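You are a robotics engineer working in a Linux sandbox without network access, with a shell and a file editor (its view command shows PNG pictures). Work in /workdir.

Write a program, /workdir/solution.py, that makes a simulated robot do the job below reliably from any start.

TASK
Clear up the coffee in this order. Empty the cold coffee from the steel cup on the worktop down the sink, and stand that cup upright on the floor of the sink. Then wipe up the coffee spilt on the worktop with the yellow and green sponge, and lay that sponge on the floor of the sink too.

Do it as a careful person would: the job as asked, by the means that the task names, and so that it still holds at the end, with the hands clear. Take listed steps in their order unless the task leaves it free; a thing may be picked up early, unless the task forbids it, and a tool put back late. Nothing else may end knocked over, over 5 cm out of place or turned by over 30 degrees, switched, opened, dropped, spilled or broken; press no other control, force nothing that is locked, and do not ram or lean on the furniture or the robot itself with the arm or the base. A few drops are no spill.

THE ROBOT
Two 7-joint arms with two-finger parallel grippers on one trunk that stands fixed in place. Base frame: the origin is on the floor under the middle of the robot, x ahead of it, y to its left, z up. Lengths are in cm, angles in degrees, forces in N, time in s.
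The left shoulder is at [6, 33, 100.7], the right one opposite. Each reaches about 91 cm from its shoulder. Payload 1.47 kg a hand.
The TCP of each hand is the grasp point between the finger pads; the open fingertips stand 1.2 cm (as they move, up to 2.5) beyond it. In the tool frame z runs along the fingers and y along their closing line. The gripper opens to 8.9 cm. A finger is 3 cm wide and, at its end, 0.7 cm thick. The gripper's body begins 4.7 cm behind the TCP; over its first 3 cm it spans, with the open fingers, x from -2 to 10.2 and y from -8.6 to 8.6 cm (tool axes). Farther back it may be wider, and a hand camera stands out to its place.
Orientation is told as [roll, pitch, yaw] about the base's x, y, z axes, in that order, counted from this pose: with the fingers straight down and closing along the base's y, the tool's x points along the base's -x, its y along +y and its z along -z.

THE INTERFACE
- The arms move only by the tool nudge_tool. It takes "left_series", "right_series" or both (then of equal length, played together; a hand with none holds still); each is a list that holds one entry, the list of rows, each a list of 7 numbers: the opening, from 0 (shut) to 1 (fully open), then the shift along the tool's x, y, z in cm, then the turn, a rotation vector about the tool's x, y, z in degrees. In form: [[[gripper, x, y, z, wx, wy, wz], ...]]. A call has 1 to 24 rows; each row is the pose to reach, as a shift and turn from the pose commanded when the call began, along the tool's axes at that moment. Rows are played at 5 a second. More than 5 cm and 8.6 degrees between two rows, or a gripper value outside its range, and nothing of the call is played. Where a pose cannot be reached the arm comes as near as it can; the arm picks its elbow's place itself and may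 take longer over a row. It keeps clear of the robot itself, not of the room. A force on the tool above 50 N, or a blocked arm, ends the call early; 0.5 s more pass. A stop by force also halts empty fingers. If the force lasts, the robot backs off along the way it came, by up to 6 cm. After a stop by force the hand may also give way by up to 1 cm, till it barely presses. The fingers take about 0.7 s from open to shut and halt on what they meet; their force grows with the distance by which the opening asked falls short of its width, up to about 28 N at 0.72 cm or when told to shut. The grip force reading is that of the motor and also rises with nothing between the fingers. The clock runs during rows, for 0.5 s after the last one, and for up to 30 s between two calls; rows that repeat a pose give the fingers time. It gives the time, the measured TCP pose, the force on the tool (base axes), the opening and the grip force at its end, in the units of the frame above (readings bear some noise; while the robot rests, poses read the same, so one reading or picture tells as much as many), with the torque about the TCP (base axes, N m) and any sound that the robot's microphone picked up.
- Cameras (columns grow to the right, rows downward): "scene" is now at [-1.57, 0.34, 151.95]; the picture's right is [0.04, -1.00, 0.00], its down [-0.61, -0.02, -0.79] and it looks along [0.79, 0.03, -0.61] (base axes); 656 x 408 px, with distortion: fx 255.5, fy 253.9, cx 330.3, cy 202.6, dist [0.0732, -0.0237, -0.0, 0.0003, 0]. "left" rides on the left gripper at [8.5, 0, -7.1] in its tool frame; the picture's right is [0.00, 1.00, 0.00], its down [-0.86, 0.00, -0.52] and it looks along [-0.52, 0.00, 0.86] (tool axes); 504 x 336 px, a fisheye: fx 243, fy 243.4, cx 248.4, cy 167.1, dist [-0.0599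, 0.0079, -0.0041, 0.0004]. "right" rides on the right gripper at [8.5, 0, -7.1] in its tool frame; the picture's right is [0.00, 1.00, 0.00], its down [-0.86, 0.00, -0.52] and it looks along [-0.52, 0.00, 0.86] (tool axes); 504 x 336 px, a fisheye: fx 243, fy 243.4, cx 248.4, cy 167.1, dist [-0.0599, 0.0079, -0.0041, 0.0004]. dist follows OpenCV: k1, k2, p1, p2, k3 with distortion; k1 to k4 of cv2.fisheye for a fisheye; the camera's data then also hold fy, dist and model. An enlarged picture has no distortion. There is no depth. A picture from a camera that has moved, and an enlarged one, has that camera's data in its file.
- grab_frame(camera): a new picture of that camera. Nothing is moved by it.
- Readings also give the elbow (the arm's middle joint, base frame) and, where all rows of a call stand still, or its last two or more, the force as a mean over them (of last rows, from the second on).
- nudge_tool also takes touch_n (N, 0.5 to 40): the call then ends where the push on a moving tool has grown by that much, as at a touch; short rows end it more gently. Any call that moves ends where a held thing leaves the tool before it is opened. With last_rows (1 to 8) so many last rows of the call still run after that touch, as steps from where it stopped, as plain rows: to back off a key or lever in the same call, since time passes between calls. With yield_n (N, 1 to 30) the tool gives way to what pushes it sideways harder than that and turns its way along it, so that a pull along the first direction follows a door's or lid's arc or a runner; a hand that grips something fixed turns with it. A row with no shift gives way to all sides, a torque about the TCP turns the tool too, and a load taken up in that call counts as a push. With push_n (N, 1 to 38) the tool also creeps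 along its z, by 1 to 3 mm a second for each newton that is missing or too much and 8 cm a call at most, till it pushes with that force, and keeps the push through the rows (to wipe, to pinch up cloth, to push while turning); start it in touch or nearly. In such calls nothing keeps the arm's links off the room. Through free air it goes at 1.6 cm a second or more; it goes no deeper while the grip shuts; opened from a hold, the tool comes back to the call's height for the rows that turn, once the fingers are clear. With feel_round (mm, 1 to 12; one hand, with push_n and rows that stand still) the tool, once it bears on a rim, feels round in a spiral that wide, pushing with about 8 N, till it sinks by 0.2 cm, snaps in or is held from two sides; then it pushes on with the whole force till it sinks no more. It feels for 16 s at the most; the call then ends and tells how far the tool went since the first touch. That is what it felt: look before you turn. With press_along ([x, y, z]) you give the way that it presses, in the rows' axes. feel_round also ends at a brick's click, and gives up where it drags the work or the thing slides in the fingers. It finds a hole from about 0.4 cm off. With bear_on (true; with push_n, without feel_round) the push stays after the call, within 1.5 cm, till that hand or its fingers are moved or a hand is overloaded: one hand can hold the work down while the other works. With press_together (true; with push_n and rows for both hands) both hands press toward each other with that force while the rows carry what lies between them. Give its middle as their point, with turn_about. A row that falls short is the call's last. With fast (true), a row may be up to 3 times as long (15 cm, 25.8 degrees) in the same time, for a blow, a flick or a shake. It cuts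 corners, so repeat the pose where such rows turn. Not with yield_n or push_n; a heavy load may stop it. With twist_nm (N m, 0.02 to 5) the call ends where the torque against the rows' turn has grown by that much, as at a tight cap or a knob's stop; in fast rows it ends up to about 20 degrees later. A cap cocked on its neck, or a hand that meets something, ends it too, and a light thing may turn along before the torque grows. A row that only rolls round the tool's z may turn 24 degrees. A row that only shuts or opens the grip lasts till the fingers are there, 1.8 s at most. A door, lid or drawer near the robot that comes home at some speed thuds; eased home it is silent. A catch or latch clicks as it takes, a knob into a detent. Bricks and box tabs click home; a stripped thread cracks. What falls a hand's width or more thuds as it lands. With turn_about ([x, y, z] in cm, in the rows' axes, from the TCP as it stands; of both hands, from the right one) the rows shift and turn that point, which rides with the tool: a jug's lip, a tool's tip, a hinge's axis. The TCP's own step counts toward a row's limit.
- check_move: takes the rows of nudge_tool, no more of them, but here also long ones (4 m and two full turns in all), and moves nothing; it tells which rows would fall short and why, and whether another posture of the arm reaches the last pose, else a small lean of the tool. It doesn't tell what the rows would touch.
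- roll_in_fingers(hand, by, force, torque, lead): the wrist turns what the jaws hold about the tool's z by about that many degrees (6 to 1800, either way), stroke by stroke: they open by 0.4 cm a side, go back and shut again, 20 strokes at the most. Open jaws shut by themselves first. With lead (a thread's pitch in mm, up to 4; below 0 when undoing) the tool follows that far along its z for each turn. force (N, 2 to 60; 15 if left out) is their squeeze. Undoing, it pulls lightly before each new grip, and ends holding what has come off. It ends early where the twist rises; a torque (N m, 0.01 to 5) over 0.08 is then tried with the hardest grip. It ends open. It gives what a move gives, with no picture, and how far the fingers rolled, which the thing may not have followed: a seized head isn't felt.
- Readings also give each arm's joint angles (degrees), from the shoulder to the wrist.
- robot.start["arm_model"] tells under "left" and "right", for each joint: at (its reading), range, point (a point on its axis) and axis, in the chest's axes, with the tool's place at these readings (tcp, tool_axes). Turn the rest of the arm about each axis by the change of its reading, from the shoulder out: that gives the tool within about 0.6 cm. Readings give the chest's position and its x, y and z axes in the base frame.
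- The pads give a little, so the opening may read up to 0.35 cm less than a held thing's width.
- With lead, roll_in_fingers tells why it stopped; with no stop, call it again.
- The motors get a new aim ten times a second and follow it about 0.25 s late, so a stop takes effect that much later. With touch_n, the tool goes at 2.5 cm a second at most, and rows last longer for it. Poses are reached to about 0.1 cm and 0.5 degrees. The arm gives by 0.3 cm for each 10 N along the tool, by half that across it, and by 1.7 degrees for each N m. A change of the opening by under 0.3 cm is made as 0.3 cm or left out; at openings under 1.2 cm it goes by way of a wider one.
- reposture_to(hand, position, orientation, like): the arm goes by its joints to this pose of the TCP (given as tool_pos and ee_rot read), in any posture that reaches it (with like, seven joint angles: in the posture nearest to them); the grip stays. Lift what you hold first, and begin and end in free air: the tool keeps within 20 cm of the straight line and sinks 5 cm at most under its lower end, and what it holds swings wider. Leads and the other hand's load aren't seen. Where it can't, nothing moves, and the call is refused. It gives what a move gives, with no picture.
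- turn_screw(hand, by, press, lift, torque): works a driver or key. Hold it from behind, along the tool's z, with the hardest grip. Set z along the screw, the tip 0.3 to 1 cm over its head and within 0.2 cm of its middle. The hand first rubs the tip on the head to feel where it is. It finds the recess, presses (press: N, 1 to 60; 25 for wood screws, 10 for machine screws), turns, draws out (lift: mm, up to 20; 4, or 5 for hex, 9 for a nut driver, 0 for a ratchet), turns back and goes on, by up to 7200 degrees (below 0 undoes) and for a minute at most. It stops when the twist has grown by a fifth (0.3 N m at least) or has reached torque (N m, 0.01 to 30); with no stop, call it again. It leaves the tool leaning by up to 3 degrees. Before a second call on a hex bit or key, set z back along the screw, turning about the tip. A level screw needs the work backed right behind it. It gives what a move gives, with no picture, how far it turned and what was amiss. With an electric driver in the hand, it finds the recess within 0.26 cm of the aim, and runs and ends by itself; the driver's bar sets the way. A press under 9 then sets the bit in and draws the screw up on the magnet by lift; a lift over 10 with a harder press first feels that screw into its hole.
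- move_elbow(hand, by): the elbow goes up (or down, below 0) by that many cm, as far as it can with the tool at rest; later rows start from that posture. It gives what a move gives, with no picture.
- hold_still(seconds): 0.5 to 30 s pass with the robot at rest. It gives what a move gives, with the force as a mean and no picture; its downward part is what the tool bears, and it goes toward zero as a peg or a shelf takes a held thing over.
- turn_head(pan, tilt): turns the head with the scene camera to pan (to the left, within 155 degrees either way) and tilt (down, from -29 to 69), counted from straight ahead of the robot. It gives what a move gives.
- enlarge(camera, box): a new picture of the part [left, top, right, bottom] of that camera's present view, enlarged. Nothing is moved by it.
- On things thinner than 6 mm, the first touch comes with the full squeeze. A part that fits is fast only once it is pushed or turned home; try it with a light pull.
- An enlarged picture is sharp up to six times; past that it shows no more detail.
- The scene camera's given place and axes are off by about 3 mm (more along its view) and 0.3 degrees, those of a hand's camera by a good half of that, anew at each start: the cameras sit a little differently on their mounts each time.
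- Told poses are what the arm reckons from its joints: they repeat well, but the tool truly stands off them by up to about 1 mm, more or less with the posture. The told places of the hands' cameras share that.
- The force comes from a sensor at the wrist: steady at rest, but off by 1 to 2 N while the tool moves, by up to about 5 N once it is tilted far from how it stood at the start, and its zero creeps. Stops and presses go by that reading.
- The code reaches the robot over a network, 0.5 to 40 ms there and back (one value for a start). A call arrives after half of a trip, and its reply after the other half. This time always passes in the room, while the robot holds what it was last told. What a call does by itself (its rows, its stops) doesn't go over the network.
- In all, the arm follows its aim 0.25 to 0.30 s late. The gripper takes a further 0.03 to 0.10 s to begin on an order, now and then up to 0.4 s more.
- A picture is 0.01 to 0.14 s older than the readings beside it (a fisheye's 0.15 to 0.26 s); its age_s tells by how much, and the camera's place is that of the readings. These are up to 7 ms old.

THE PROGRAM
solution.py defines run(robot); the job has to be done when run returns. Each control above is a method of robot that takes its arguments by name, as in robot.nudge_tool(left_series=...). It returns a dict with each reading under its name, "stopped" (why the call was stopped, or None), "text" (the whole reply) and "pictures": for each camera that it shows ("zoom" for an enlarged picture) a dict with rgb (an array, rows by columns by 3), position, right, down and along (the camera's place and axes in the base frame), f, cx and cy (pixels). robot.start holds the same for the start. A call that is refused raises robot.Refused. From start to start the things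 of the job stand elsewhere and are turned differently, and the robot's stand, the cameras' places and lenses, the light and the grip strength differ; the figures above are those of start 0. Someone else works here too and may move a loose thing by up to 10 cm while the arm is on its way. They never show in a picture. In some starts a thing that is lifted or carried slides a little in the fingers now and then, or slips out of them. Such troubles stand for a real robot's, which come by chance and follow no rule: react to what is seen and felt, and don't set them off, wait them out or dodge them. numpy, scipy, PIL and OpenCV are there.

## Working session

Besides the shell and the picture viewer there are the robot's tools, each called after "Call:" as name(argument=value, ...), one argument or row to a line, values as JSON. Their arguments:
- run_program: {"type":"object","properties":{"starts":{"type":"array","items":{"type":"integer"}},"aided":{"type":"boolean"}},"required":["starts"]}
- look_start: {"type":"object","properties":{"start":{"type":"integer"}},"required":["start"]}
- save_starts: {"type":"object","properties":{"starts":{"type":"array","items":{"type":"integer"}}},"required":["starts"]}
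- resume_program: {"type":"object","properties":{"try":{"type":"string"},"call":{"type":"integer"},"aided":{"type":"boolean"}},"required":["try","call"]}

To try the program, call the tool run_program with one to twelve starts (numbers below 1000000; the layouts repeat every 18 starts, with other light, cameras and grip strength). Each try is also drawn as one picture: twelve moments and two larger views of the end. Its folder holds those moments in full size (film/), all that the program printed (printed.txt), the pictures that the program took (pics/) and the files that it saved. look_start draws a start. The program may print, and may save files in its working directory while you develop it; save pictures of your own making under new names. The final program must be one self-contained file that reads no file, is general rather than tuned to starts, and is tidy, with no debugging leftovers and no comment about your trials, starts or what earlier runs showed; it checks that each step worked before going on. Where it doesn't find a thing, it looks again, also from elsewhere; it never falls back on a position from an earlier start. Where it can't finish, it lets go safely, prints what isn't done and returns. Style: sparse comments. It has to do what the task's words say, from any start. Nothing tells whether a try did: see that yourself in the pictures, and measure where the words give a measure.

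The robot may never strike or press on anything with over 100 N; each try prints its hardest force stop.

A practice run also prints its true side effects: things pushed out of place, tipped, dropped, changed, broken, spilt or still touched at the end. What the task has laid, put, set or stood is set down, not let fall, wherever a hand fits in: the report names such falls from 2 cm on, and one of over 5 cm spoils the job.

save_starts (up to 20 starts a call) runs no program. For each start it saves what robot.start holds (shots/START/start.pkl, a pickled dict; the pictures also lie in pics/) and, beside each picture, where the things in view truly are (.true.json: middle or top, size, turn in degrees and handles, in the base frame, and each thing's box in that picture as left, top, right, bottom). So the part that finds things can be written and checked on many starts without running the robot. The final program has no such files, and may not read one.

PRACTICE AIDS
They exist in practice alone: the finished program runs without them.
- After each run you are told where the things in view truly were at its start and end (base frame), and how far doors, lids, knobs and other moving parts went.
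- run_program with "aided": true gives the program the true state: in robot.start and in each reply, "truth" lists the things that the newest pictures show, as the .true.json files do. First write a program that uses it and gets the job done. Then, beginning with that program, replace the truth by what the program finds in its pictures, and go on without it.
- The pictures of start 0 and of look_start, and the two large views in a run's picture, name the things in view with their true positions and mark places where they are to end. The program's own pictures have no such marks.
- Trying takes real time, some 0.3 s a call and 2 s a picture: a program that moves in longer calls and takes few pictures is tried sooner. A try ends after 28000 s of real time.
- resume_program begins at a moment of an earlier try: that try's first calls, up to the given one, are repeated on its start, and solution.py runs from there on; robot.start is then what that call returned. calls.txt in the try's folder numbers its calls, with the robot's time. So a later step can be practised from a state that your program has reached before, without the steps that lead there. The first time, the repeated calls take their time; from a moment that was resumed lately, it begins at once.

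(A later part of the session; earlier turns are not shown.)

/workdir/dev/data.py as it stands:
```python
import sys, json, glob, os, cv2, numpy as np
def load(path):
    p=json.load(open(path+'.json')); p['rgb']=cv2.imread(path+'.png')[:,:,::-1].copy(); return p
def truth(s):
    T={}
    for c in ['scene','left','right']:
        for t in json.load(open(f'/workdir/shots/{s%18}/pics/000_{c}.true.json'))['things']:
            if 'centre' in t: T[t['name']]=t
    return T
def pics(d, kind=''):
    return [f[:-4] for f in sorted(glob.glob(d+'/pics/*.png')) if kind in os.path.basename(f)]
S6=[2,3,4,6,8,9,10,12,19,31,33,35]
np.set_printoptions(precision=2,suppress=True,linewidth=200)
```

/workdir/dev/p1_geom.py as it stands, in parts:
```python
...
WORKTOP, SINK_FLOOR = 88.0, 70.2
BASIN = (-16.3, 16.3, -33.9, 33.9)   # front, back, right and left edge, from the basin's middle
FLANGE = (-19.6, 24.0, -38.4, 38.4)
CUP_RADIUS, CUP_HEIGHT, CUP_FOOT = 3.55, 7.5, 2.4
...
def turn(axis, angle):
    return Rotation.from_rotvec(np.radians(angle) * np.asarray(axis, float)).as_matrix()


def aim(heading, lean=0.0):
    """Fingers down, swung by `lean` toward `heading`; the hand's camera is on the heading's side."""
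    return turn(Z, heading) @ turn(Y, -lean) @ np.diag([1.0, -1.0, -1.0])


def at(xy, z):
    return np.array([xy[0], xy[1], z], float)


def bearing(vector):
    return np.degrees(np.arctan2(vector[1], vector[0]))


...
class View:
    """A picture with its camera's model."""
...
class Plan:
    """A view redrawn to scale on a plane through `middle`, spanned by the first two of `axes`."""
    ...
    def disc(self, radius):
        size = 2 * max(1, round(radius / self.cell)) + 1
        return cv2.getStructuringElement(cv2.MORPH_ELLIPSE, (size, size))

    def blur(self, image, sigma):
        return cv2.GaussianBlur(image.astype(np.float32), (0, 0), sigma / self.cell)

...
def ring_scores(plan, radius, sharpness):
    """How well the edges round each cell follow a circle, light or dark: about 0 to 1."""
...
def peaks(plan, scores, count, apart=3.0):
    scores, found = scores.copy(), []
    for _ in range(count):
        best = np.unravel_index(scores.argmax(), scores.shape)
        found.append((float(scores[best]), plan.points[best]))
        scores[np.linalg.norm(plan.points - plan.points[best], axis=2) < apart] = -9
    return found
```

```bash
cd /workdir/dev && cat > p2_see.py <<'EOF'


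def cup_candidates(view, middle, half):
    """Places of upright cups on the worktop seen from afar, best first: a round rim over a smooth grey wall."""
    plan = Plan(view, at(middle, WORKTOP + CUP_HEIGHT), half, 0.15)
    found = []
    for score, rim in peaks(plan, ring_scores(plan, CUP_RADIUS, 0.15), 12):
        across = turn(Z, bearing(rim - view.position)) @ Y
        wall = Plan(view, at(rim, WORKTOP + 2.2), (2.2, 1.5), 0.1, np.array([across, Z, X]).T)
        du, dv = np.gradient(wall.blur(wall.shade(), 0.15), wall.cell)
        tint = np.ptp(np.log(wall.rgb.mean((0, 1)) + 6))
        found.append((score - 0.6 * min(np.abs(dv).mean(), 0.5) - 0.3 * max(tint - 0.2, 0), rim))
    return [rim for score, rim in sorted(found, key=lambda f: -f[0]) if score > 0.25]


def cup_from_above(view, near, ground, within):
    """The middle of an upright cup's rim, or None."""
    plan = Plan(view, at(near, ground + CUP_HEIGHT), within + CUP_RADIUS + 1, 0.08)
    scores = ring_scores(plan, CUP_RADIUS, 0.1)
    scores[np.linalg.norm(plan.points[..., :2] - near[:2], axis=2) > within] = 0
    score, rim = peaks(plan, scores, 1)[0]
    return rim if score > 0.55 else None


class Sink:
    def __init__(self, middle, yaw):
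        self.middle, self.yaw = np.array(middle[:2]), yaw

    def point(self, x, y, z):
        return at(self.middle, z) + turn(Z, self.yaw) @ [x, y, 0]

    def pose(self, x, y, z, heading, lean):
        return self.point(x, y, z), aim(heading + self.yaw, lean)

    def local(self, points):
        return (points - at(self.middle, 0)) @ turn(Z, self.yaw)

    def holds(self, points, margin=0.0):
        x, y, _ = np.moveaxis(self.local(points), -1, 0)
        return (BASIN[0] + margin < x) & (x < BASIN[1] - margin) & (BASIN[2] + margin < y) & (y < BASIN[3] - margin)


def sink_outline():
    """Points on the straight edges of the flange and the basin, each with its outward normal."""
    edges = []
    for (front, back, right, left), corner in ((FLANGE, 2), (BASIN, 7)):
        for y in np.arange(right + corner, left - 10, 1.0):
            edges += [(front, y, -1, 0), (back, y, 1, 0)]
        edges += [(x, right, 0, -1) for x in np.arange(front + corner, back - corner, 0.4)]
    return np.array(edges)


def find_sink(view, near, within, yaws):
    """The sink whose outline best parts the light worktop from the flange and that from the basin."""
    plan = Plan(view, at(near, WORKTOP), np.add(within, (30, 44)), 0.2)
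    shade = plan.blur(cv2.morphologyEx(plan.shade(), cv2.MORPH_CLOSE, plan.disc(0.6)), 0.2)
    slope = [np.tanh(g / 0.15) * plan.seen for g in np.gradient(shade, plan.cell)]
    edges, best = sink_outline(), (-1, None)
    half = np.round(np.divide((30, 44), plan.cell)).astype(int)
    inner = (slice(half[0], -half[0]), slice(half[1], -half[1]))
    for yaw in yaws:
        spin = turn(Z, yaw)[:2, :2]
        cells = np.round(edges[:, :2] @ spin.T / plan.cell).astype(int) + half
        scores = 0
        for axis in (0, 1):
            kernel = np.zeros(2 * half + 1, np.float32)
            np.add.at(kernel, tuple(cells.T), (edges[:, 2:] @ spin.T)[:, axis] / len(edges))
            scores = scores + cv2.matchTemplate(slope[axis].astype(np.float32), kernel, cv2.TM_CCORR)
        top = np.unravel_index(scores.argmax(), scores.shape)
        if scores[top] > best[0]:
            best = (scores[top], Sink(plan.points[inner][top], yaw))
    return best
EOF
cat p1_geom.py p2_see.py > see.py; cat > t3.py <<'EOF'
from data import *
from see import *
import time
for s in S6:
    d=f'/workdir/runs/006_start{s}'; T=truth(s); c=np.array(T['kitchen sink']['centre'])[:2]
    t=time.time()
    sc,k=find_sink(View(load(pics(d,'scene')[1])),np.array([66,28]),(18,24),np.arange(-6,6.1,1.5))
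    out=f'{s} head {sc:.2f} {k.middle-c} {k.yaw} {time.time()-t:.1f}s'
    hp=[f for f in pics(d,'left') if '000_' not in f]
    if hp:
        sc,k=find_sink(View(load(hp[0])),k.middle,(2.4,2.4),k.yaw+np.arange(-1,1.1,0.5)); out+=f' | hand {sc:.2f} {k.middle-c} {k.yaw}'
    v=View(load(pics(d,'zoom')[0])); out+=' cups '+str([(p-T['steel cup']['centre'])[:2].round(1).tolist() for p in cup_candidates(v,np.array([70,-32]),(28,40))])
    print(out)
for s in range(18):
    T=truth(s); c=np.array(T['kitchen sink']['centre'])[:2]
    sc,k=find_sink(View(load(f'/workdir/shots/{s}/pics/000_scene')),np.array([66,28]),(18,24),np.arange(-6,6.1,1.5))
    s2,k2=find_sink(View(load(f'/workdir/shots/{s}/pics/000_left')),k.middle,(2.4,2.4),k.yaw+np.arange(-1,1.1,0.5))
    print(f'{s} start {sc:.2f} {k.middle-c} {k.yaw} | {s2:.2f} {k2.middle-c} {k2.yaw}')
EOF
time python3 t3.py
```

```text
2 head 0.76 [0.3 0.1] 0.0 0.4s cups [[0.5, 0.0], [-3.4, 14.6], [-0.3, -59.1], [-2.2, 7.2]]
3 head 0.80 [0.5 0.3] 0.0 0.3s cups [[0.7, 0.4], [24.7, -43.7], [3.9, 22.3], [19.3, -50.9], [21.4, -44.9], [-13.8, 21.4], [-18.3, -10.0]]
4 head 0.60 [-0.3  0.1] 0.0 0.3s | hand 0.62 [ 0.5 -0.5] 0.5 cups [[-0.1, 0.1], [-11.2, 11.3], [-14.6, 11.5], [20.8, -56.5]]
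6 head 0.57 [0.1 0.3] 0.0 0.3s | hand 0.50 [ 0.1 -0.3] -0.5 cups [[-0.0, -0.1], [-17.0, -20.5], [19.8, -61.0], [4.9, 13.0], [-6.8, 0.5]]
8 head 0.62 [-0.5  0.1] 0.0 0.3s cups [[-0.8, 0.3], [15.1, -38.1]]
9 head 0.66 [ 0.1 -0.7] 0.0 0.3s | hand 0.57 [0.3 0.1] 0.5 cups [[-0.1, -0.3], [20.6, -55.2], [19.0, 18.1], [-17.9, -19.1]]
10 head 0.64 [-0.1 -0.1] 0.0 0.3s | hand 0.62 [ 0.3 -0.5] -0.5 cups [[-0.1, -0.0], [14.2, -48.2]]
12 head 0.64 [-0.1 -0.3] 0.0 0.3s cups [[-0.2, -0.2], [19.3, -44.9], [-20.5, -7.9], [16.7, 28.1], [23.0, -42.4], [9.7, -0.8]]
19 head 0.67 [-0.9  0.3] 0.0 0.3s | hand 0.62 [ 0.1 -0.5] 0.5 cups [[-0.7, 0.4], [14.7, -55.1], [0.2, 17.5], [16.7, -49.3]]
31 head 0.63 [-0.3 -0.3] -1.5 0.3s | hand 0.56 [0.3 0.1] -0.5 cups [[-0.5, -0.3], [0.6, 19.1], [15.0, -55.5], [-21.3, -15.1]]
33 head 0.68 [-0.3 -0.3] 0.0 0.3s | hand 0.65 [-0.1 -0.5] 0.5 cups [[-0.2, -0.3], [-12.1, 18.4], [-15.5, 18.7], [-16.9, -9.3]]
35 head 0.75 [-0.1  0.9] 0.0 0.3s | hand 0.68 [ 0.1 -0.3] 0.0 cups [[0.0, 0.8], [-14.1, 22.7], [1.1, 22.8]]
0 start 0.63 [ 0.5 -0.3] 0.0 | 0.46 [-0.5  0.3] -0.5
1 start 0.62 [ 0.1 -0.1] 0.0 | 0.44 [-0.1 -0.1] 0.0
2 start 0.67 [0.3 0.1] 0.0 | 0.41 [-1.1 -0.3] 0.0
3 start 0.71 [0.5 0.3] 0.0 | 0.60 [-0.3 -0.1] -0.5
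4 start 0.58 [-0.1  0.1] 0.0 | 0.50 [-0.3  0.1] -0.5
5 start 0.74 [-0.1 -0.1] 0.0 | 0.72 [-0.5 -0.3] -0.5
6 start 0.57 [-0.1  0.7] -1.5 | 0.50 [-0.5 -0.1] -1.5
7 start 0.58 [0.3 0.5] 0.0 | 0.48 [-0.5  0.1] -0.5
8 start 0.61 [-0.5  0.1] 0.0 | 0.67 [ 0.1 -0.3] 0.5
9 start 0.56 [ 0.1 -0.5] 0.0 | 0.35 [-0.3 -2.9] -1.0
10 start 0.59 [-0.1 -0.1] 0.0 | 0.63 [-0.1 -0.5] 0.5
11 start 0.63 [-0.5  0.3] 0.0 | 0.69 [-0.1 -0.1] -0.5
12 start 0.67 [-0.3 -0.1] 0.0 | 0.39 [-0.5 -0.1] -0.5
13 start 0.60 [0.1 0.1] 0.0 | 0.48 [-0.3 -0.3] -0.5
14 start 0.55 [-0.3  0.1] 0.0 | 0.63 [-0.5  0.1] -0.5
15 start 0.67 [-0.1 -0.5] 0.0 | 0.54 [ 0.1 -0.1] -0.5
16 start 0.60 [-0.5  0.5] 0.0 | 0.70 [0.1 0.1] -0.5
17 start 0.60 [-0.9  0.5] 0.0 | 0.71 [ 0.1 -0.3] -0.5
real	0m14.265s
user	0m13.695s
sys	0m0.832s
```

```bash
cd /workdir; ls; ls dev; cat dev/p1_geom.py; cat dev/p2_see.py
```

```text
dev
pics
runs
shots
solution.py
start0
v
base.py
data.py
ex1.py
ex2.py
ex3.py
ex4.py
ex5.py
ex_common.py
p1_geom.py
p2_see.py
plan1.py
see.py
sheet.py
t1.py
t2.py
t3.py
viz.py
"""Empty the steel cup down the sink and stand it there, wipe up the spill, lay the sponge in the sink.

Lengths are in cm and angles in degrees, in the base frame unless said otherwise.
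"""
import cv2
import numpy as np
from scipy import ndimage
from scipy.spatial.transform import Rotation, Slerp

WORKTOP, SINK_FLOOR = 88.0, 70.2
BASIN = (-16.3, 16.3, -33.9, 33.9)   # front, back, right and left edge, from the basin's middle
FLANGE = (-19.6, 24.0, -38.4, 38.4)
CUP_RADIUS, CUP_HEIGHT, CUP_FOOT = 3.55, 7.5, 2.4
SPONGE = (9.0, 6.0, 3.2)
FULL_OPENING = 8.9

X, Y, Z = np.eye(3)
REST = np.diag([-1.0, 1.0, -1.0])


class Failed(Exception):
    pass


def turn(axis, angle):
    return Rotation.from_rotvec(np.radians(angle) * np.asarray(axis, float)).as_matrix()


def aim(heading, lean=0.0):
    """Fingers down, swung by `lean` toward `heading`; the hand's camera is on the heading's side."""
    return turn(Z, heading) @ turn(Y, -lean) @ np.diag([1.0, -1.0, -1.0])


def at(xy, z):
    return np.array([xy[0], xy[1], z], float)


def bearing(vector):
    return np.degrees(np.arctan2(vector[1], vector[0]))


def gap(a, b):
    return np.hypot(a[0] - b[0], a[1] - b[1])


class View:
    """A picture with its camera's model."""

    def __init__(self, picture, hidden=()):
        self.rgb = np.asarray(picture["rgb"], np.float32)
        self.position = np.array(picture["position"], float)
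        self.axes = np.array([picture[k] for k in ("right", "down", "along")], float)
        self.focal = np.array([picture["f"], picture.get("fy", picture["f"])])
        self.middle = np.array([picture["cx"], picture["cy"]])
        self.dist = np.array(picture.get("dist", np.zeros(5)), float)
        self.fisheye = picture.get("model") == "fisheye"
        self.usable = np.ones(self.rgb.shape[:2], np.uint8)
        if self.fisheye:
            rows, cols = np.indices(self.usable.shape)
            self.usable[np.hypot(cols - self.middle[0], rows - self.middle[1]) > 0.98 * self.focal[0]] = 0
        for points in hidden:
            cv2.fillConvexPoly(self.usable, cv2.convexHull(self.project(points).astype(np.int32)), 0)

    def project(self, points):
        x, y, z = np.moveaxis((np.asarray(points, float) - self.position) @ self.axes.T, -1, 0)
        k = self.dist
        if self.fisheye:
            off = np.hypot(x, y) + 1e-9
            angle = np.minimum(np.arctan2(off, z), 1.5)
            scale = angle * np.polyval([k[3], k[2], k[1], k[0], 1], angle ** 2) / off
        else:
            z = np.maximum(z, 1e-3)
            scale = np.polyval([k[4], k[1], k[0], 1], np.minimum((x * x + y * y) / z ** 2, 3.0)) / z
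        return np.stack([x * scale, y * scale], -1) * self.focal + self.middle


class Plan:
    """A view redrawn to scale on a plane through `middle`, spanned by the first two of `axes`."""

    def __init__(self, view, middle, half, cell, axes=np.eye(3)):
        along = [np.arange(-h, h + cell / 2, cell) for h in np.broadcast_to(half, 2)]
        self.cell = cell
        self.points = middle + along[0][:, None, None] * axes[:, 0] + along[1][None, :, None] * axes[:, 1]
        pixels = np.clip(view.project(self.points), -9, 9999).astype(np.float32)
        self.rgb = cv2.remap(view.rgb, pixels, None, cv2.INTER_LINEAR, borderMode=cv2.BORDER_REPLICATE)
        self.seen = cv2.remap(view.usable, pixels, None, cv2.INTER_NEAREST) > 0

    def disc(self, radius):
        size = 2 * max(1, round(radius / self.cell)) + 1
        return cv2.getStructuringElement(cv2.MORPH_ELLIPSE, (size, size))

    def blur(self, image, sigma):
        return cv2.GaussianBlur(image.astype(np.float32), (0, 0), sigma / self.cell)

    def shade(self):
        return np.log(self.rgb.mean(2) + 10)

    def colour(self):
        """Logs of red to green and of blue to green, zero on the picture's prevailing grey."""
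        logs = np.log(self.blur(self.rgb, self.cell) + 6)
        tint = logs[..., [0, 2]] - logs[..., [1]]
        grey = self.seen & (np.abs(tint).max(2) < 0.2) & (self.rgb.max(2) < 250) & (self.rgb.min(2) > 40)
        if grey.sum() > 50:
            tint -= np.median(tint[grey], axis=0)
        return tint[..., 0], tint[..., 1]

    def patches(self, mask, least):
        """The connected parts of a mask that cover at least so many square cm."""
        labels, count = ndimage.label(mask & self.seen)
        sizes = np.bincount(labels.ravel(), minlength=count + 1) * self.cell ** 2
        return [labels == k for k in range(1, count + 1) if sizes[k] >= least]

    def area(self, mask):
        return mask.sum() * self.cell ** 2


def ring_scores(plan, radius, sharpness):
    """How well the edges round each cell follow a circle, light or dark: about 0 to 1."""
    du, dv = np.gradient(plan.blur(plan.shade(), sharpness), plan.cell)
    size = np.hypot(du, dv) + 1e-9
    weight = plan.seen / (size * (size + 0.03 / sharpness))
    n = int((radius + 3 * sharpness) / plan.cell) + 1
    u, v = np.mgrid[-n:n + 1, -n:n + 1] * plan.cell
    off = np.hypot(u, v) + 1e-9
    ring = np.exp(-0.5 * ((off - radius) / sharpness) ** 2)
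    ring /= ring.sum()

    def spread(image, kernel):
        return cv2.filter2D(image.astype(np.float32), -1, kernel.astype(np.float32), borderType=cv2.BORDER_CONSTANT)

    fit = (spread(weight * (du * du - dv * dv), ring * (u * u - v * v) / off ** 2)
           + spread(weight * 2 * du * dv, ring * 2 * u * v / off ** 2))
    return fit / np.maximum(spread(plan.seen, ring), 0.7)


def peaks(plan, scores, count, apart=3.0):
    scores, found = scores.copy(), []
    for _ in range(count):
        best = np.unravel_index(scores.argmax(), scores.shape)
        found.append((float(scores[best]), plan.points[best]))
        scores[np.linalg.norm(plan.points - plan.points[best], axis=2) < apart] = -9
    return found


def cup_candidates(view, middle, half):
    """Places of upright cups on the worktop seen from afar, best first: a round rim over a smooth grey wall."""
    plan = Plan(view, at(middle, WORKTOP + CUP_HEIGHT), half, 0.15)
    found = []
    for score, rim in peaks(plan, ring_scores(plan, CUP_RADIUS, 0.15), 12):
        across = turn(Z, bearing(rim - view.position)) @ Y
        wall = Plan(view, at(rim, WORKTOP + 2.2), (2.2, 1.5), 0.1, np.array([across, Z, X]).T)
        du, dv = np.gradient(wall.blur(wall.shade(), 0.15), wall.cell)
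        tint = np.ptp(np.log(wall.rgb.mean((0, 1)) + 6))
        found.append((score - 0.6 * min(np.abs(dv).mean(), 0.5) - 0.3 * max(tint - 0.2, 0), rim))
    return [rim for score, rim in sorted(found, key=lambda f: -f[0]) if score > 0.25]


def cup_from_above(view, near, ground, within):
    """The middle of an upright cup's rim, or None."""
    plan = Plan(view, at(near, ground + CUP_HEIGHT), within + CUP_RADIUS + 1, 0.08)
    scores = ring_scores(plan, CUP_RADIUS, 0.1)
    scores[np.linalg.norm(plan.points[..., :2] - near[:2], axis=2) > within] = 0
    score, rim = peaks(plan, scores, 1)[0]
    return rim if score > 0.55 else None


class Sink:
    def __init__(self, middle, yaw):
        self.middle, self.yaw = np.array(middle[:2]), yaw

    def point(self, x, y, z):
        return at(self.middle, z) + turn(Z, self.yaw) @ [x, y, 0]

    def pose(self, x, y, z, heading, lean):
        return self.point(x, y, z), aim(heading + self.yaw, lean)

    def local(self, points):
        return (points - at(self.middle, 0)) @ turn(Z, self.yaw)

    def holds(self, points, margin=0.0):
        x, y, _ = np.moveaxis(self.local(points), -1, 0)
        return (BASIN[0] + margin < x) & (x < BASIN[1] - margin) & (BASIN[2] + margin < y) & (y < BASIN[3] - margin)


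def sink_outline():
    """Points on the straight edges of the flange and the basin, each with its outward normal."""
    edges = []
    for (front, back, right, left), corner in ((FLANGE, 2), (BASIN, 7)):
        for y in np.arange(right + corner, left - 10, 1.0):
            edges += [(front, y, -1, 0), (back, y, 1, 0)]
        edges += [(x, right, 0, -1) for x in np.arange(front + corner, back - corner, 0.4)]
    return np.array(edges)


def find_sink(view, near, within, yaws):
    """The sink whose outline best parts the light worktop from the flange and that from the basin."""
    plan = Plan(view, at(near, WORKTOP), np.add(within, (30, 44)), 0.2)
    shade = plan.blur(cv2.morphologyEx(plan.shade(), cv2.MORPH_CLOSE, plan.disc(0.6)), 0.2)
    slope = [np.tanh(g / 0.15) * plan.seen for g in np.gradient(shade, plan.cell)]
    edges, best = sink_outline(), (-1, None)
    half = np.round(np.divide((30, 44), plan.cell)).astype(int)
    inner = (slice(half[0], -half[0]), slice(half[1], -half[1]))
    for yaw in yaws:
        spin = turn(Z, yaw)[:2, :2]
        cells = np.round(edges[:, :2] @ spin.T / plan.cell).astype(int) + half
        scores = 0
        for axis in (0, 1):
            kernel = np.zeros(2 * half + 1, np.float32)
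            np.add.at(kernel, tuple(cells.T), (edges[:, 2:] @ spin.T)[:, axis] / len(edges))
            scores = scores + cv2.matchTemplate(slope[axis].astype(np.float32), kernel, cv2.TM_CCORR)
        top = np.unravel_index(scores.argmax(), scores.shape)
        if scores[top] > best[0]:
            best = (scores[top], Sink(plan.points[inner][top], yaw))
    return best
```

```bash
cd /workdir; cat dev/base.py; cat dev/ex_common.py; cat dev/ex3.py; cat dev/ex4.py; cat dev/ex5.py
```

```text
import numpy as np, cv2
from scipy.spatial.transform import Rotation as Rot
DOWN = np.diag([-1.0, 1.0, -1.0])
def rot_of(rpy): return Rot.from_euler('xyz', rpy, degrees=True).as_matrix() @ DOWN
def rpy_of(R): return Rot.from_matrix(R @ DOWN).as_euler('xyz', degrees=True)
def turn(axis, deg):
    axis = np.asarray(axis, float)
    return Rot.from_rotvec(axis / np.linalg.norm(axis) * np.radians(deg)).as_matrix()
def aim(heading, lean, roll=0.0):
    return turn([0, 0, 1], heading) @ turn([0, 1, 0], -lean) @ DOWN @ turn([0, 0, 1], roll)

class Cam:
    def __init__(s, p):
        s.rgb = np.asarray(p['rgb']) if 'rgb' in p else None
        s.pos = np.array(p['position'], float)
        s.R = np.array([p['right'], p['down'], p['along']], float)
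        s.fx = p['f']; s.fy = p.get('fy', p['f']); s.cx = p['cx']; s.cy = p['cy']
        s.model = p.get('model'); s.dist = np.array(p.get('dist', np.zeros(5)), float)
    def project(s, P):
        q = (np.asarray(P, float) - s.pos) @ s.R.T
        x, y, z = q[..., 0], q[..., 1], q[..., 2]
        d = s.dist
        if s.model == 'fisheye':
            r = np.hypot(x, y) + 1e-9; t = np.arctan2(r, z); t2 = t * t
            k = t * (1 + t2 * (d[0] + t2 * (d[1] + t2 * (d[2] + t2 * d[3])))) / r
            u, v = x * k, y * k
        else:
            z = np.maximum(z, 1e-3); u, v = x / z, y / z
            r2 = np.minimum(u * u + v * v, 3.0); k = 1 + r2 * (d[0] + r2 * (d[1] + r2 * d[4]))
            u, v = u * k + 2 * d[2] * u * v + d[3] * (r2 + 2 * u * u), v * k + d[2] * (r2 + 2 * v * v) + 2 * d[3] * u * v
        return np.stack([u * s.fx + s.cx, v * s.fy + s.cy], -1)
    def ray(s, uv):
        uv = np.asarray(uv, float); K = np.array([[s.fx, 0, s.cx], [0, s.fy, s.cy], [0, 0, 1]])
        f = cv2.fisheye.undistortPoints if s.model == 'fisheye' else cv2.undistortPoints
        n = f(uv.reshape(-1, 1, 2), K, s.dist).reshape(-1, 2)
        d = np.c_[n, np.ones(len(n))] @ s.R
        return (d / np.linalg.norm(d, axis=1, keepdims=True)).reshape(uv.shape[:-1] + (3,))
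    def at_z(s, uv, z):
        d = s.ray(uv); return s.pos + d * ((z - s.pos[2]) / d[..., 2:3])
    def plan(s, z, x0, x1, y0, y1, res):
        X, Y = np.meshgrid(np.arange(x1, x0, -res), np.arange(y1, y0, -res), indexing='ij')
        uv = s.project(np.stack([X, Y, np.full_like(X, z)], -1)).astype(np.float32)
        return cv2.remap(s.rgb, uv[..., 0], uv[..., 1], cv2.INTER_CUBIC)

class Kin:
    def __init__(s, start, hand):
        m = start['arm_model'][hand]
        c = np.array(start['chest position']); 
        s.at = np.array(m['at']); s.lim = np.array(m['range'])
        s.pt = np.array(m['point']) + c; s.ax = np.array(m['axis']); s.ax /= np.linalg.norm(s.ax, axis=1, keepdims=True)
        s.tcp = np.array(m['tcp']) + c; s.R0 = np.array(m['tool_axes']).T
    def fk(s, q):
        R = np.eye(3); t = np.zeros(3); P = []; A = []
        Rs = Rot.from_rotvec(s.ax * np.radians(q - s.at)[:, None]).as_matrix()
        for i in range(7):
            P.append(R @ s.pt[i] + t); A.append(R @ s.ax[i])
            t = t + R @ (s.pt[i] - Rs[i] @ s.pt[i]); R = R @ Rs[i]
        return R @ s.tcp + t, R @ s.R0, np.array(P), np.array(A)
    def ik(s, p, R, q, it=60):
        q = np.array(q, float)
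        for _ in range(it):
            p1, R1, P, A = s.fk(q)
            e = np.r_[p - p1, 20 * Rot.from_matrix(R @ R1.T).as_rotvec()]
            if np.linalg.norm(e) < 0.02: break
            J = np.vstack([np.cross(A, p1 - P).T, 20 * A.T])
            free = np.ones(7)
            for _ in range(2):
                Jf = J * free
                dq = np.degrees(Jf.T @ np.linalg.solve(Jf @ Jf.T + 1.0 * np.eye(6), e))
                dq *= min(1, 15 / (np.abs(dq).max() + 1e-9))
                bad = (q + dq < s.lim[:, 0] + 2) | (q + dq > s.lim[:, 1] - 2)
                if not bad.any(): break
                free = free * ~bad
            q = np.clip(q + dq, s.lim[:, 0] + 2, s.lim[:, 1] - 2)
        return q, np.linalg.norm(e)

class Arm:
    def __init__(s, robot, hand):
        s.robot, s.hand, s.r = robot, hand, robot.start
        s.grip = 1.0
    @property
    def p(s): return np.array(s.r[s.hand + '_tool_pos'], float)
    @property
    def R(s): return rot_of(s.r[s.hand + '_ee_rot'])
    @property
    def q(s): return np.array(s.r[s.hand + '_joint angles'], float)
    def go(s, p, R=None, step=4.0, deg=8.0, **kw):
        p = np.array(p, float); R = s.R if R is None else R
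        for _ in range(6):
            d = s.R.T @ (p - s.p); w = Rot.from_matrix(s.R.T @ R).as_rotvec(degrees=True)
            n = max(1, int(np.ceil(max(np.linalg.norm(d) / step, np.linalg.norm(w) / deg))))
            rows = [[s.grip, *(d * k / n), *(w * k / n)] for k in range(1, min(n, 24) + 1)]
            s.r = s.robot.nudge_tool(**{s.hand + '_series': [[[float(v) for v in r] for r in rows]]}, **kw)
            if n <= 24 or s.r['stopped']: break
        return s.r
FAR = np.diag([1., -1, -1])
def aim(h, l): return turn([0, 0, 1], h) @ turn([0, 1, 0], -l) @ FAR
np.set_printoptions(precision=1, suppress=True, linewidth=200)
def follow(s, poses, step=3.0, deg=6.0, ease=False, **kw):
    poses = [(s.p, s.R)] + [(np.array(p, float), R) for p, R in poses]
    u = [0]
    for (a, A), (b, B) in zip(poses, poses[1:]):
        u.append(u[-1] + max(np.linalg.norm(b - a) / step, np.degrees(Rot.from_matrix(A.T @ B).magnitude()) / deg, 1e-3))
    n = int(np.ceil(u[-1] * (1.5 if ease else 1))); t = np.arange(1, n + 1) / n
    if ease: t = t * t * (3 - 2 * t)
    from scipy.spatial.transform import Slerp
    t = np.minimum(t * u[-1], u[-1])
    P = np.array([np.interp(t, u, [p[i] for p, _ in poses]) for i in range(3)]).T
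    Rs = Slerp(u, Rot.from_matrix([R for _, R in poses]))(t).as_matrix()
    for k in range(0, n, 24):
        p0, R0 = s.p, s.R
        rows = [[s.grip, *(R0.T @ (p - p0)), *Rot.from_matrix(R0.T @ R).as_rotvec(degrees=True)] for p, R in zip(P[k:k + 24], Rs[k:k + 24])]
        s.r = s.robot.nudge_tool(**{s.hand + '_series': [np.array(rows).tolist()]}, **kw)
        h = s.hand
        print(h[0], s.r['clock'], s.p, 'err', round(np.linalg.norm(s.p - P[k:k + 24][-1]), 1), s.q.round(), 'F', s.r[h + '_force'], 'T', s.r[h + '_ft_torque'], 'o', s.r[h + '_opening'], s.r[h + '_grip_force'], s.r['text'].split('clock')[0].strip(), s.r.get('sound', ''))
        if s.r['stopped']: break
    return s.r
Arm.follow = follow
FAR = np.diag([1., -1, -1])
def aim(h, l): return turn([0, 0, 1], h) @ turn([0, 1, 0], -l) @ FAR
np.set_printoptions(precision=1, suppress=True, linewidth=200)
def follow(s, poses, step=3.0, deg=6.0, ease=False, **kw):
    poses = [(s.p, s.R)] + [(np.array(p, float), R) for p, R in poses]
    u = [0]
    for (a, A), (b, B) in zip(poses, poses[1:]):
        u.append(u[-1] + max(np.linalg.norm(b - a) / step, np.degrees(Rot.from_matrix(A.T @ B).magnitude()) / deg, 1e-3))
    n = int(np.ceil(u[-1] * (1.5 if ease else 1))); t = np.arange(1, n + 1) / n
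    if ease: t = t * t * (3 - 2 * t)
    from scipy.spatial.transform import Slerp
    t = np.minimum(t * u[-1], u[-1])
    P = np.array([np.interp(t, u, [p[i] for p, _ in poses]) for i in range(3)]).T
    Rs = Slerp(u, Rot.from_matrix([R for _, R in poses]))(t).as_matrix()
    for k in range(0, n, 24):
        p0, R0 = s.p, s.R
        rows = [[s.grip, *(R0.T @ (p - p0)), *Rot.from_matrix(R0.T @ R).as_rotvec(degrees=True)] for p, R in zip(P[k:k + 24], Rs[k:k + 24])]
        s.r = s.robot.nudge_tool(**{s.hand + '_series': [np.array(rows).tolist()]}, **kw)
        h = s.hand
        print(h[0], s.r['clock'], s.p, 'err', round(np.linalg.norm(s.p - P[k:k + 24][-1]), 1), s.q.round(), 'F', s.r[h + '_force'], 'T', s.r[h + '_ft_torque'], 'o', s.r[h + '_opening'], s.r[h + '_grip_force'], s.r['text'].split('clock')[0].strip(), s.r.get('sound', ''))
        if s.r['stopped']: break
    return s.r
Arm.follow = follow
def run(robot):
    L, Rr = Arm(robot, 'left'), Arm(robot, 'right')
    KR, KL = Kin(robot.start, 'right'), Kin(robot.start, 'left')
    def repo(arm, K, p, R):
        sh = K.pt[0]; h = np.degrees(np.arctan2(p[1] - sh[1], p[0] - sh[0]))
        sg = 1 if arm.hand == 'right' else -1
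        q, e = K.ik(np.array(p, float), R, [sg * h, 10, 0, 90, 0, 70, 0])
        arm.r = robot.reposture_to(hand=arm.hand, position=[float(v) for v in p], orientation=[float(v) for v in rpy_of(R)], like=[float(v) for v in q])
        print(arm.hand, 'repo', q.round(0), round(e, 2), '->', arm.p, arm.q, arm.r['clock'], arm.r['stopped'])
    def shot(cam): return robot.grab_frame(camera=cam)
    def grip(arm, g):
        arm.grip = g; return arm.follow([(arm.p, arm.R)])
    T = {t['name']: t for t in robot.start['truth'] if 'centre' in t}
    sx, sy = T['kitchen sink']['centre'][:2]; cup = np.array(T['steel cup']['centre']); cup[2] = 93.5
    S = lambda x, y, z: np.array([sx + x, sy + y, z])
    repo(Rr, KR, [32, -58, 120], aim(-40, 10))
    repo(L, KL, [35, 45, 120], aim(20, 10))
    robot.turn_head(pan=0, tilt=45); shot('scene')
    h = np.degrees(np.arctan2(cup[1] - 33, cup[0] - 6)); R = aim(h, 30)
    repo(L, KL, [48, 8, 112], aim(h, 20)); shot('left')
    L.follow([(cup - R[:, 2] * 12, R)]); shot('left')
    L.follow([(cup - R[:, 2] * 5, R)]); shot('left')
    L.follow([(cup, R)], touch_n=4); shot('left')
    grip(L, 0); shot('left')
    L.follow([(cup + [0, 0, 2], R)], step=1); shot('left')
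    L.follow([(S(-4, -33, 95.5), R), (S(-6, -21, 95.5), aim(-35, 30)), (S(-6, -20, 92), aim(-35, 30))], step=2, ease=True); shot('left')
    L.follow([(S(-6.5, -20, 91), aim(-35 + 145 * t, 30 * (1 - t) ** 2)) for t in np.linspace(0, 1, 10)]); shot('left')
    for l in (-20, -40, -55, -70, -82):
        L.follow([(S(-6.5 + 3 * (l < -50), -20, 91), aim(110, l))], deg=3); shot('left')
        if l == -40: shot('scene')
    r = robot.hold_still(seconds=2); print(r['left_force']); shot('left'); shot('scene')
    L.follow([(S(-6.5, -20, 91), aim(110, -50)), (S(-7, -20, 91), aim(110, 0))])
    L.follow([(S(-7, -20, 91), aim(110 - 150 * t, 30 * t ** 2)) for t in np.linspace(0, 1, 10)]); shot('left')
    R = aim(-80, 30)
    L.follow([(S(-5.5, -5, 90), aim(-60, 30)), (S(-4.8, 0, 88), R), (S(-4.8, 0, 77.5), R)]); shot('left')
    L.follow([(S(-4.8, 0, 74), R)], step=0.3, touch_n=3); shot('left')
    grip(L, 1); shot('left')
    L.follow([(L.p - R[:, 2] * 6, R), (S(-6, 4, 95), R)]); shot('left')
    L.follow([(S(-15, 8, 112), aim(-40, 20))]); repo(L, KL, [35, 45, 120], aim(20, 10))
    sp = T['sponge']; c = np.array(sp['centre']); k = np.array(sp['corners'])[:, :2]
    e = max(k[1] - k[0], k[2] - k[1], key=np.linalg.norm); h = (np.degrees(np.arctan2(e[1], e[0])) + 90) % 180 - 90
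    print('sponge', sp, h)
    R = aim(h, 0)
    repo(Rr, KR, [c[0], c[1], 104], R); shot('right')
    Rr.follow([([c[0], c[1], 94], R)]); shot('right')
    Rr.follow([([c[0], c[1], 90.6], R)], touch_n=4); shot('right')
    for g in (0.62, 0.55, 0.5, 0.45): grip(Rr, g)
    shot('right')
    Rr.follow([([c[0], c[1], 93], R)], step=1); shot('right')
    R = aim(0, 0)
    Rr.follow([([55.3, -42, 93], R)]); shot('right')
    Rr.follow([([55.3, -42, 89.7], R)], step=0.3, touch_n=4); shot('right')
    Rr.follow([([55.3, -29, Rr.p[2]], R)], step=1.5, push_n=6); shot('right')
    Rr.follow([([55.3, -42, Rr.p[2]], R)], step=1.5, push_n=6); shot('right')
    Rr.follow([([55.3, -45, 97], R)]); shot('right'); shot('scene')
def run(robot):
    Rr = Arm(robot, 'right'); Rr.grip = 0.45
    def shot(cam): return robot.grab_frame(camera=cam)
    R = aim(0, 0)
    for push, step, n in ((6, 1.5, 1), (6, 0.6, 1), (10, 1.5, 2), (15, 1.5, 2)):
        Rr.follow([([55.0, -42, 92.5], R)])
        Rr.follow([([55.0, -42, 89.7], R)], step=0.3, touch_n=4)
        for k in range(n):
            x = 55 + (0 if n == 1 else (-2, 2)[k])
            Rr.follow([([x, -42, Rr.p[2]], R), ([x, -28.5, Rr.p[2]], R)], step=step, push_n=push)
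            Rr.follow([([x, -42, Rr.p[2]], R)], step=step, push_n=push)
        Rr.follow([([55.3, -45, 97], R)]); shot('right')
    shot('scene')
    Rr.follow([([58, -10, 94], R), ([58.5, 6, 94], aim(10, 0)), ([58.5, 6, 74.5], aim(10, 0))]); shot('right')
    Rr.follow([([58.5, 6, 71], aim(10, 0))], step=0.3, touch_n=3); shot('right')
    Rr.grip = 0.85; Rr.follow([(Rr.p, Rr.R)]); shot('right')
    Rr.follow([([58.5, 6, 92], aim(10, 0))]); shot('right')
    Rr.follow([([50, -15, 105], aim(10, 0))]); shot('scene')
def run(robot):
    L, Rr = Arm(robot, 'left'), Arm(robot, 'right')
    KR, KL = Kin(robot.start, 'right'), Kin(robot.start, 'left')
    def repo(arm, K, p, R):
        sh = K.pt[0]; h = np.degrees(np.arctan2(p[1] - sh[1], p[0] - sh[0]))
        sg = 1 if arm.hand == 'right' else -1
        q, e = K.ik(np.array(p, float), R, [sg * h, 10, 0, 90, 0, 70, 0])
        arm.r = robot.reposture_to(hand=arm.hand, position=[float(v) for v in p], orientation=[float(v) for v in rpy_of(R)], like=[float(v) for v in q])
    def shot(cam): return robot.grab_frame(camera=cam)
    T = {t['name']: t for t in robot.start['truth'] if 'centre' in t}
    cup = np.array(T['steel cup']['centre']); cup[2] = 93.5
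    repo(Rr, KR, [30, -60, 120], aim(-45, 10))
    repo(L, KL, [28, 58, 120], aim(45, 10))
    robot.turn_head(pan=-8, tilt=40); c = Cam(shot('scene')['pictures']['scene'])
    uv = c.project(np.array([[x, y, z] for x in (42, 98) for y in (5, -68) for z in (88, 96)]))
    lo, hi = np.maximum(uv.min(0), 0), np.minimum(uv.max(0), [656, 408])
    robot.enlarge(camera='scene', box=[int(lo[0]), int(lo[1]), int(hi[0]), int(hi[1])])
    if np.hypot(cup[0] - 6, cup[1] - 33) < 81:
        repo(L, KL, [42, 8, 113], aim(-30, 35)); shot('left')
        h = np.degrees(np.arctan2(cup[1] - 33, cup[0] - 6)); R = aim(h, 30)
        repo(L, KL, cup - R[:, 2] * 13, R); shot('left')
        L.follow([(cup - R[:, 2] * 5.5, R)]); shot('left')
    else:
        h = np.degrees(np.arctan2(cup[1] + 33, cup[0] - 6)); R = aim(h, 45 if cup[0] > 80 else 20)
        repo(Rr, KR, cup - R[:, 2] * 13, R); shot('right')
        Rr.follow([(cup - R[:, 2] * 5.5, R)]); shot('right')
        Rr.follow([(cup - R[:, 2] * 13, R)])
        c = np.array(T['sponge']['centre'])
        repo(Rr, KR, [c[0] - 4, c[1], 104], aim(0, 20)); shot('right')
```

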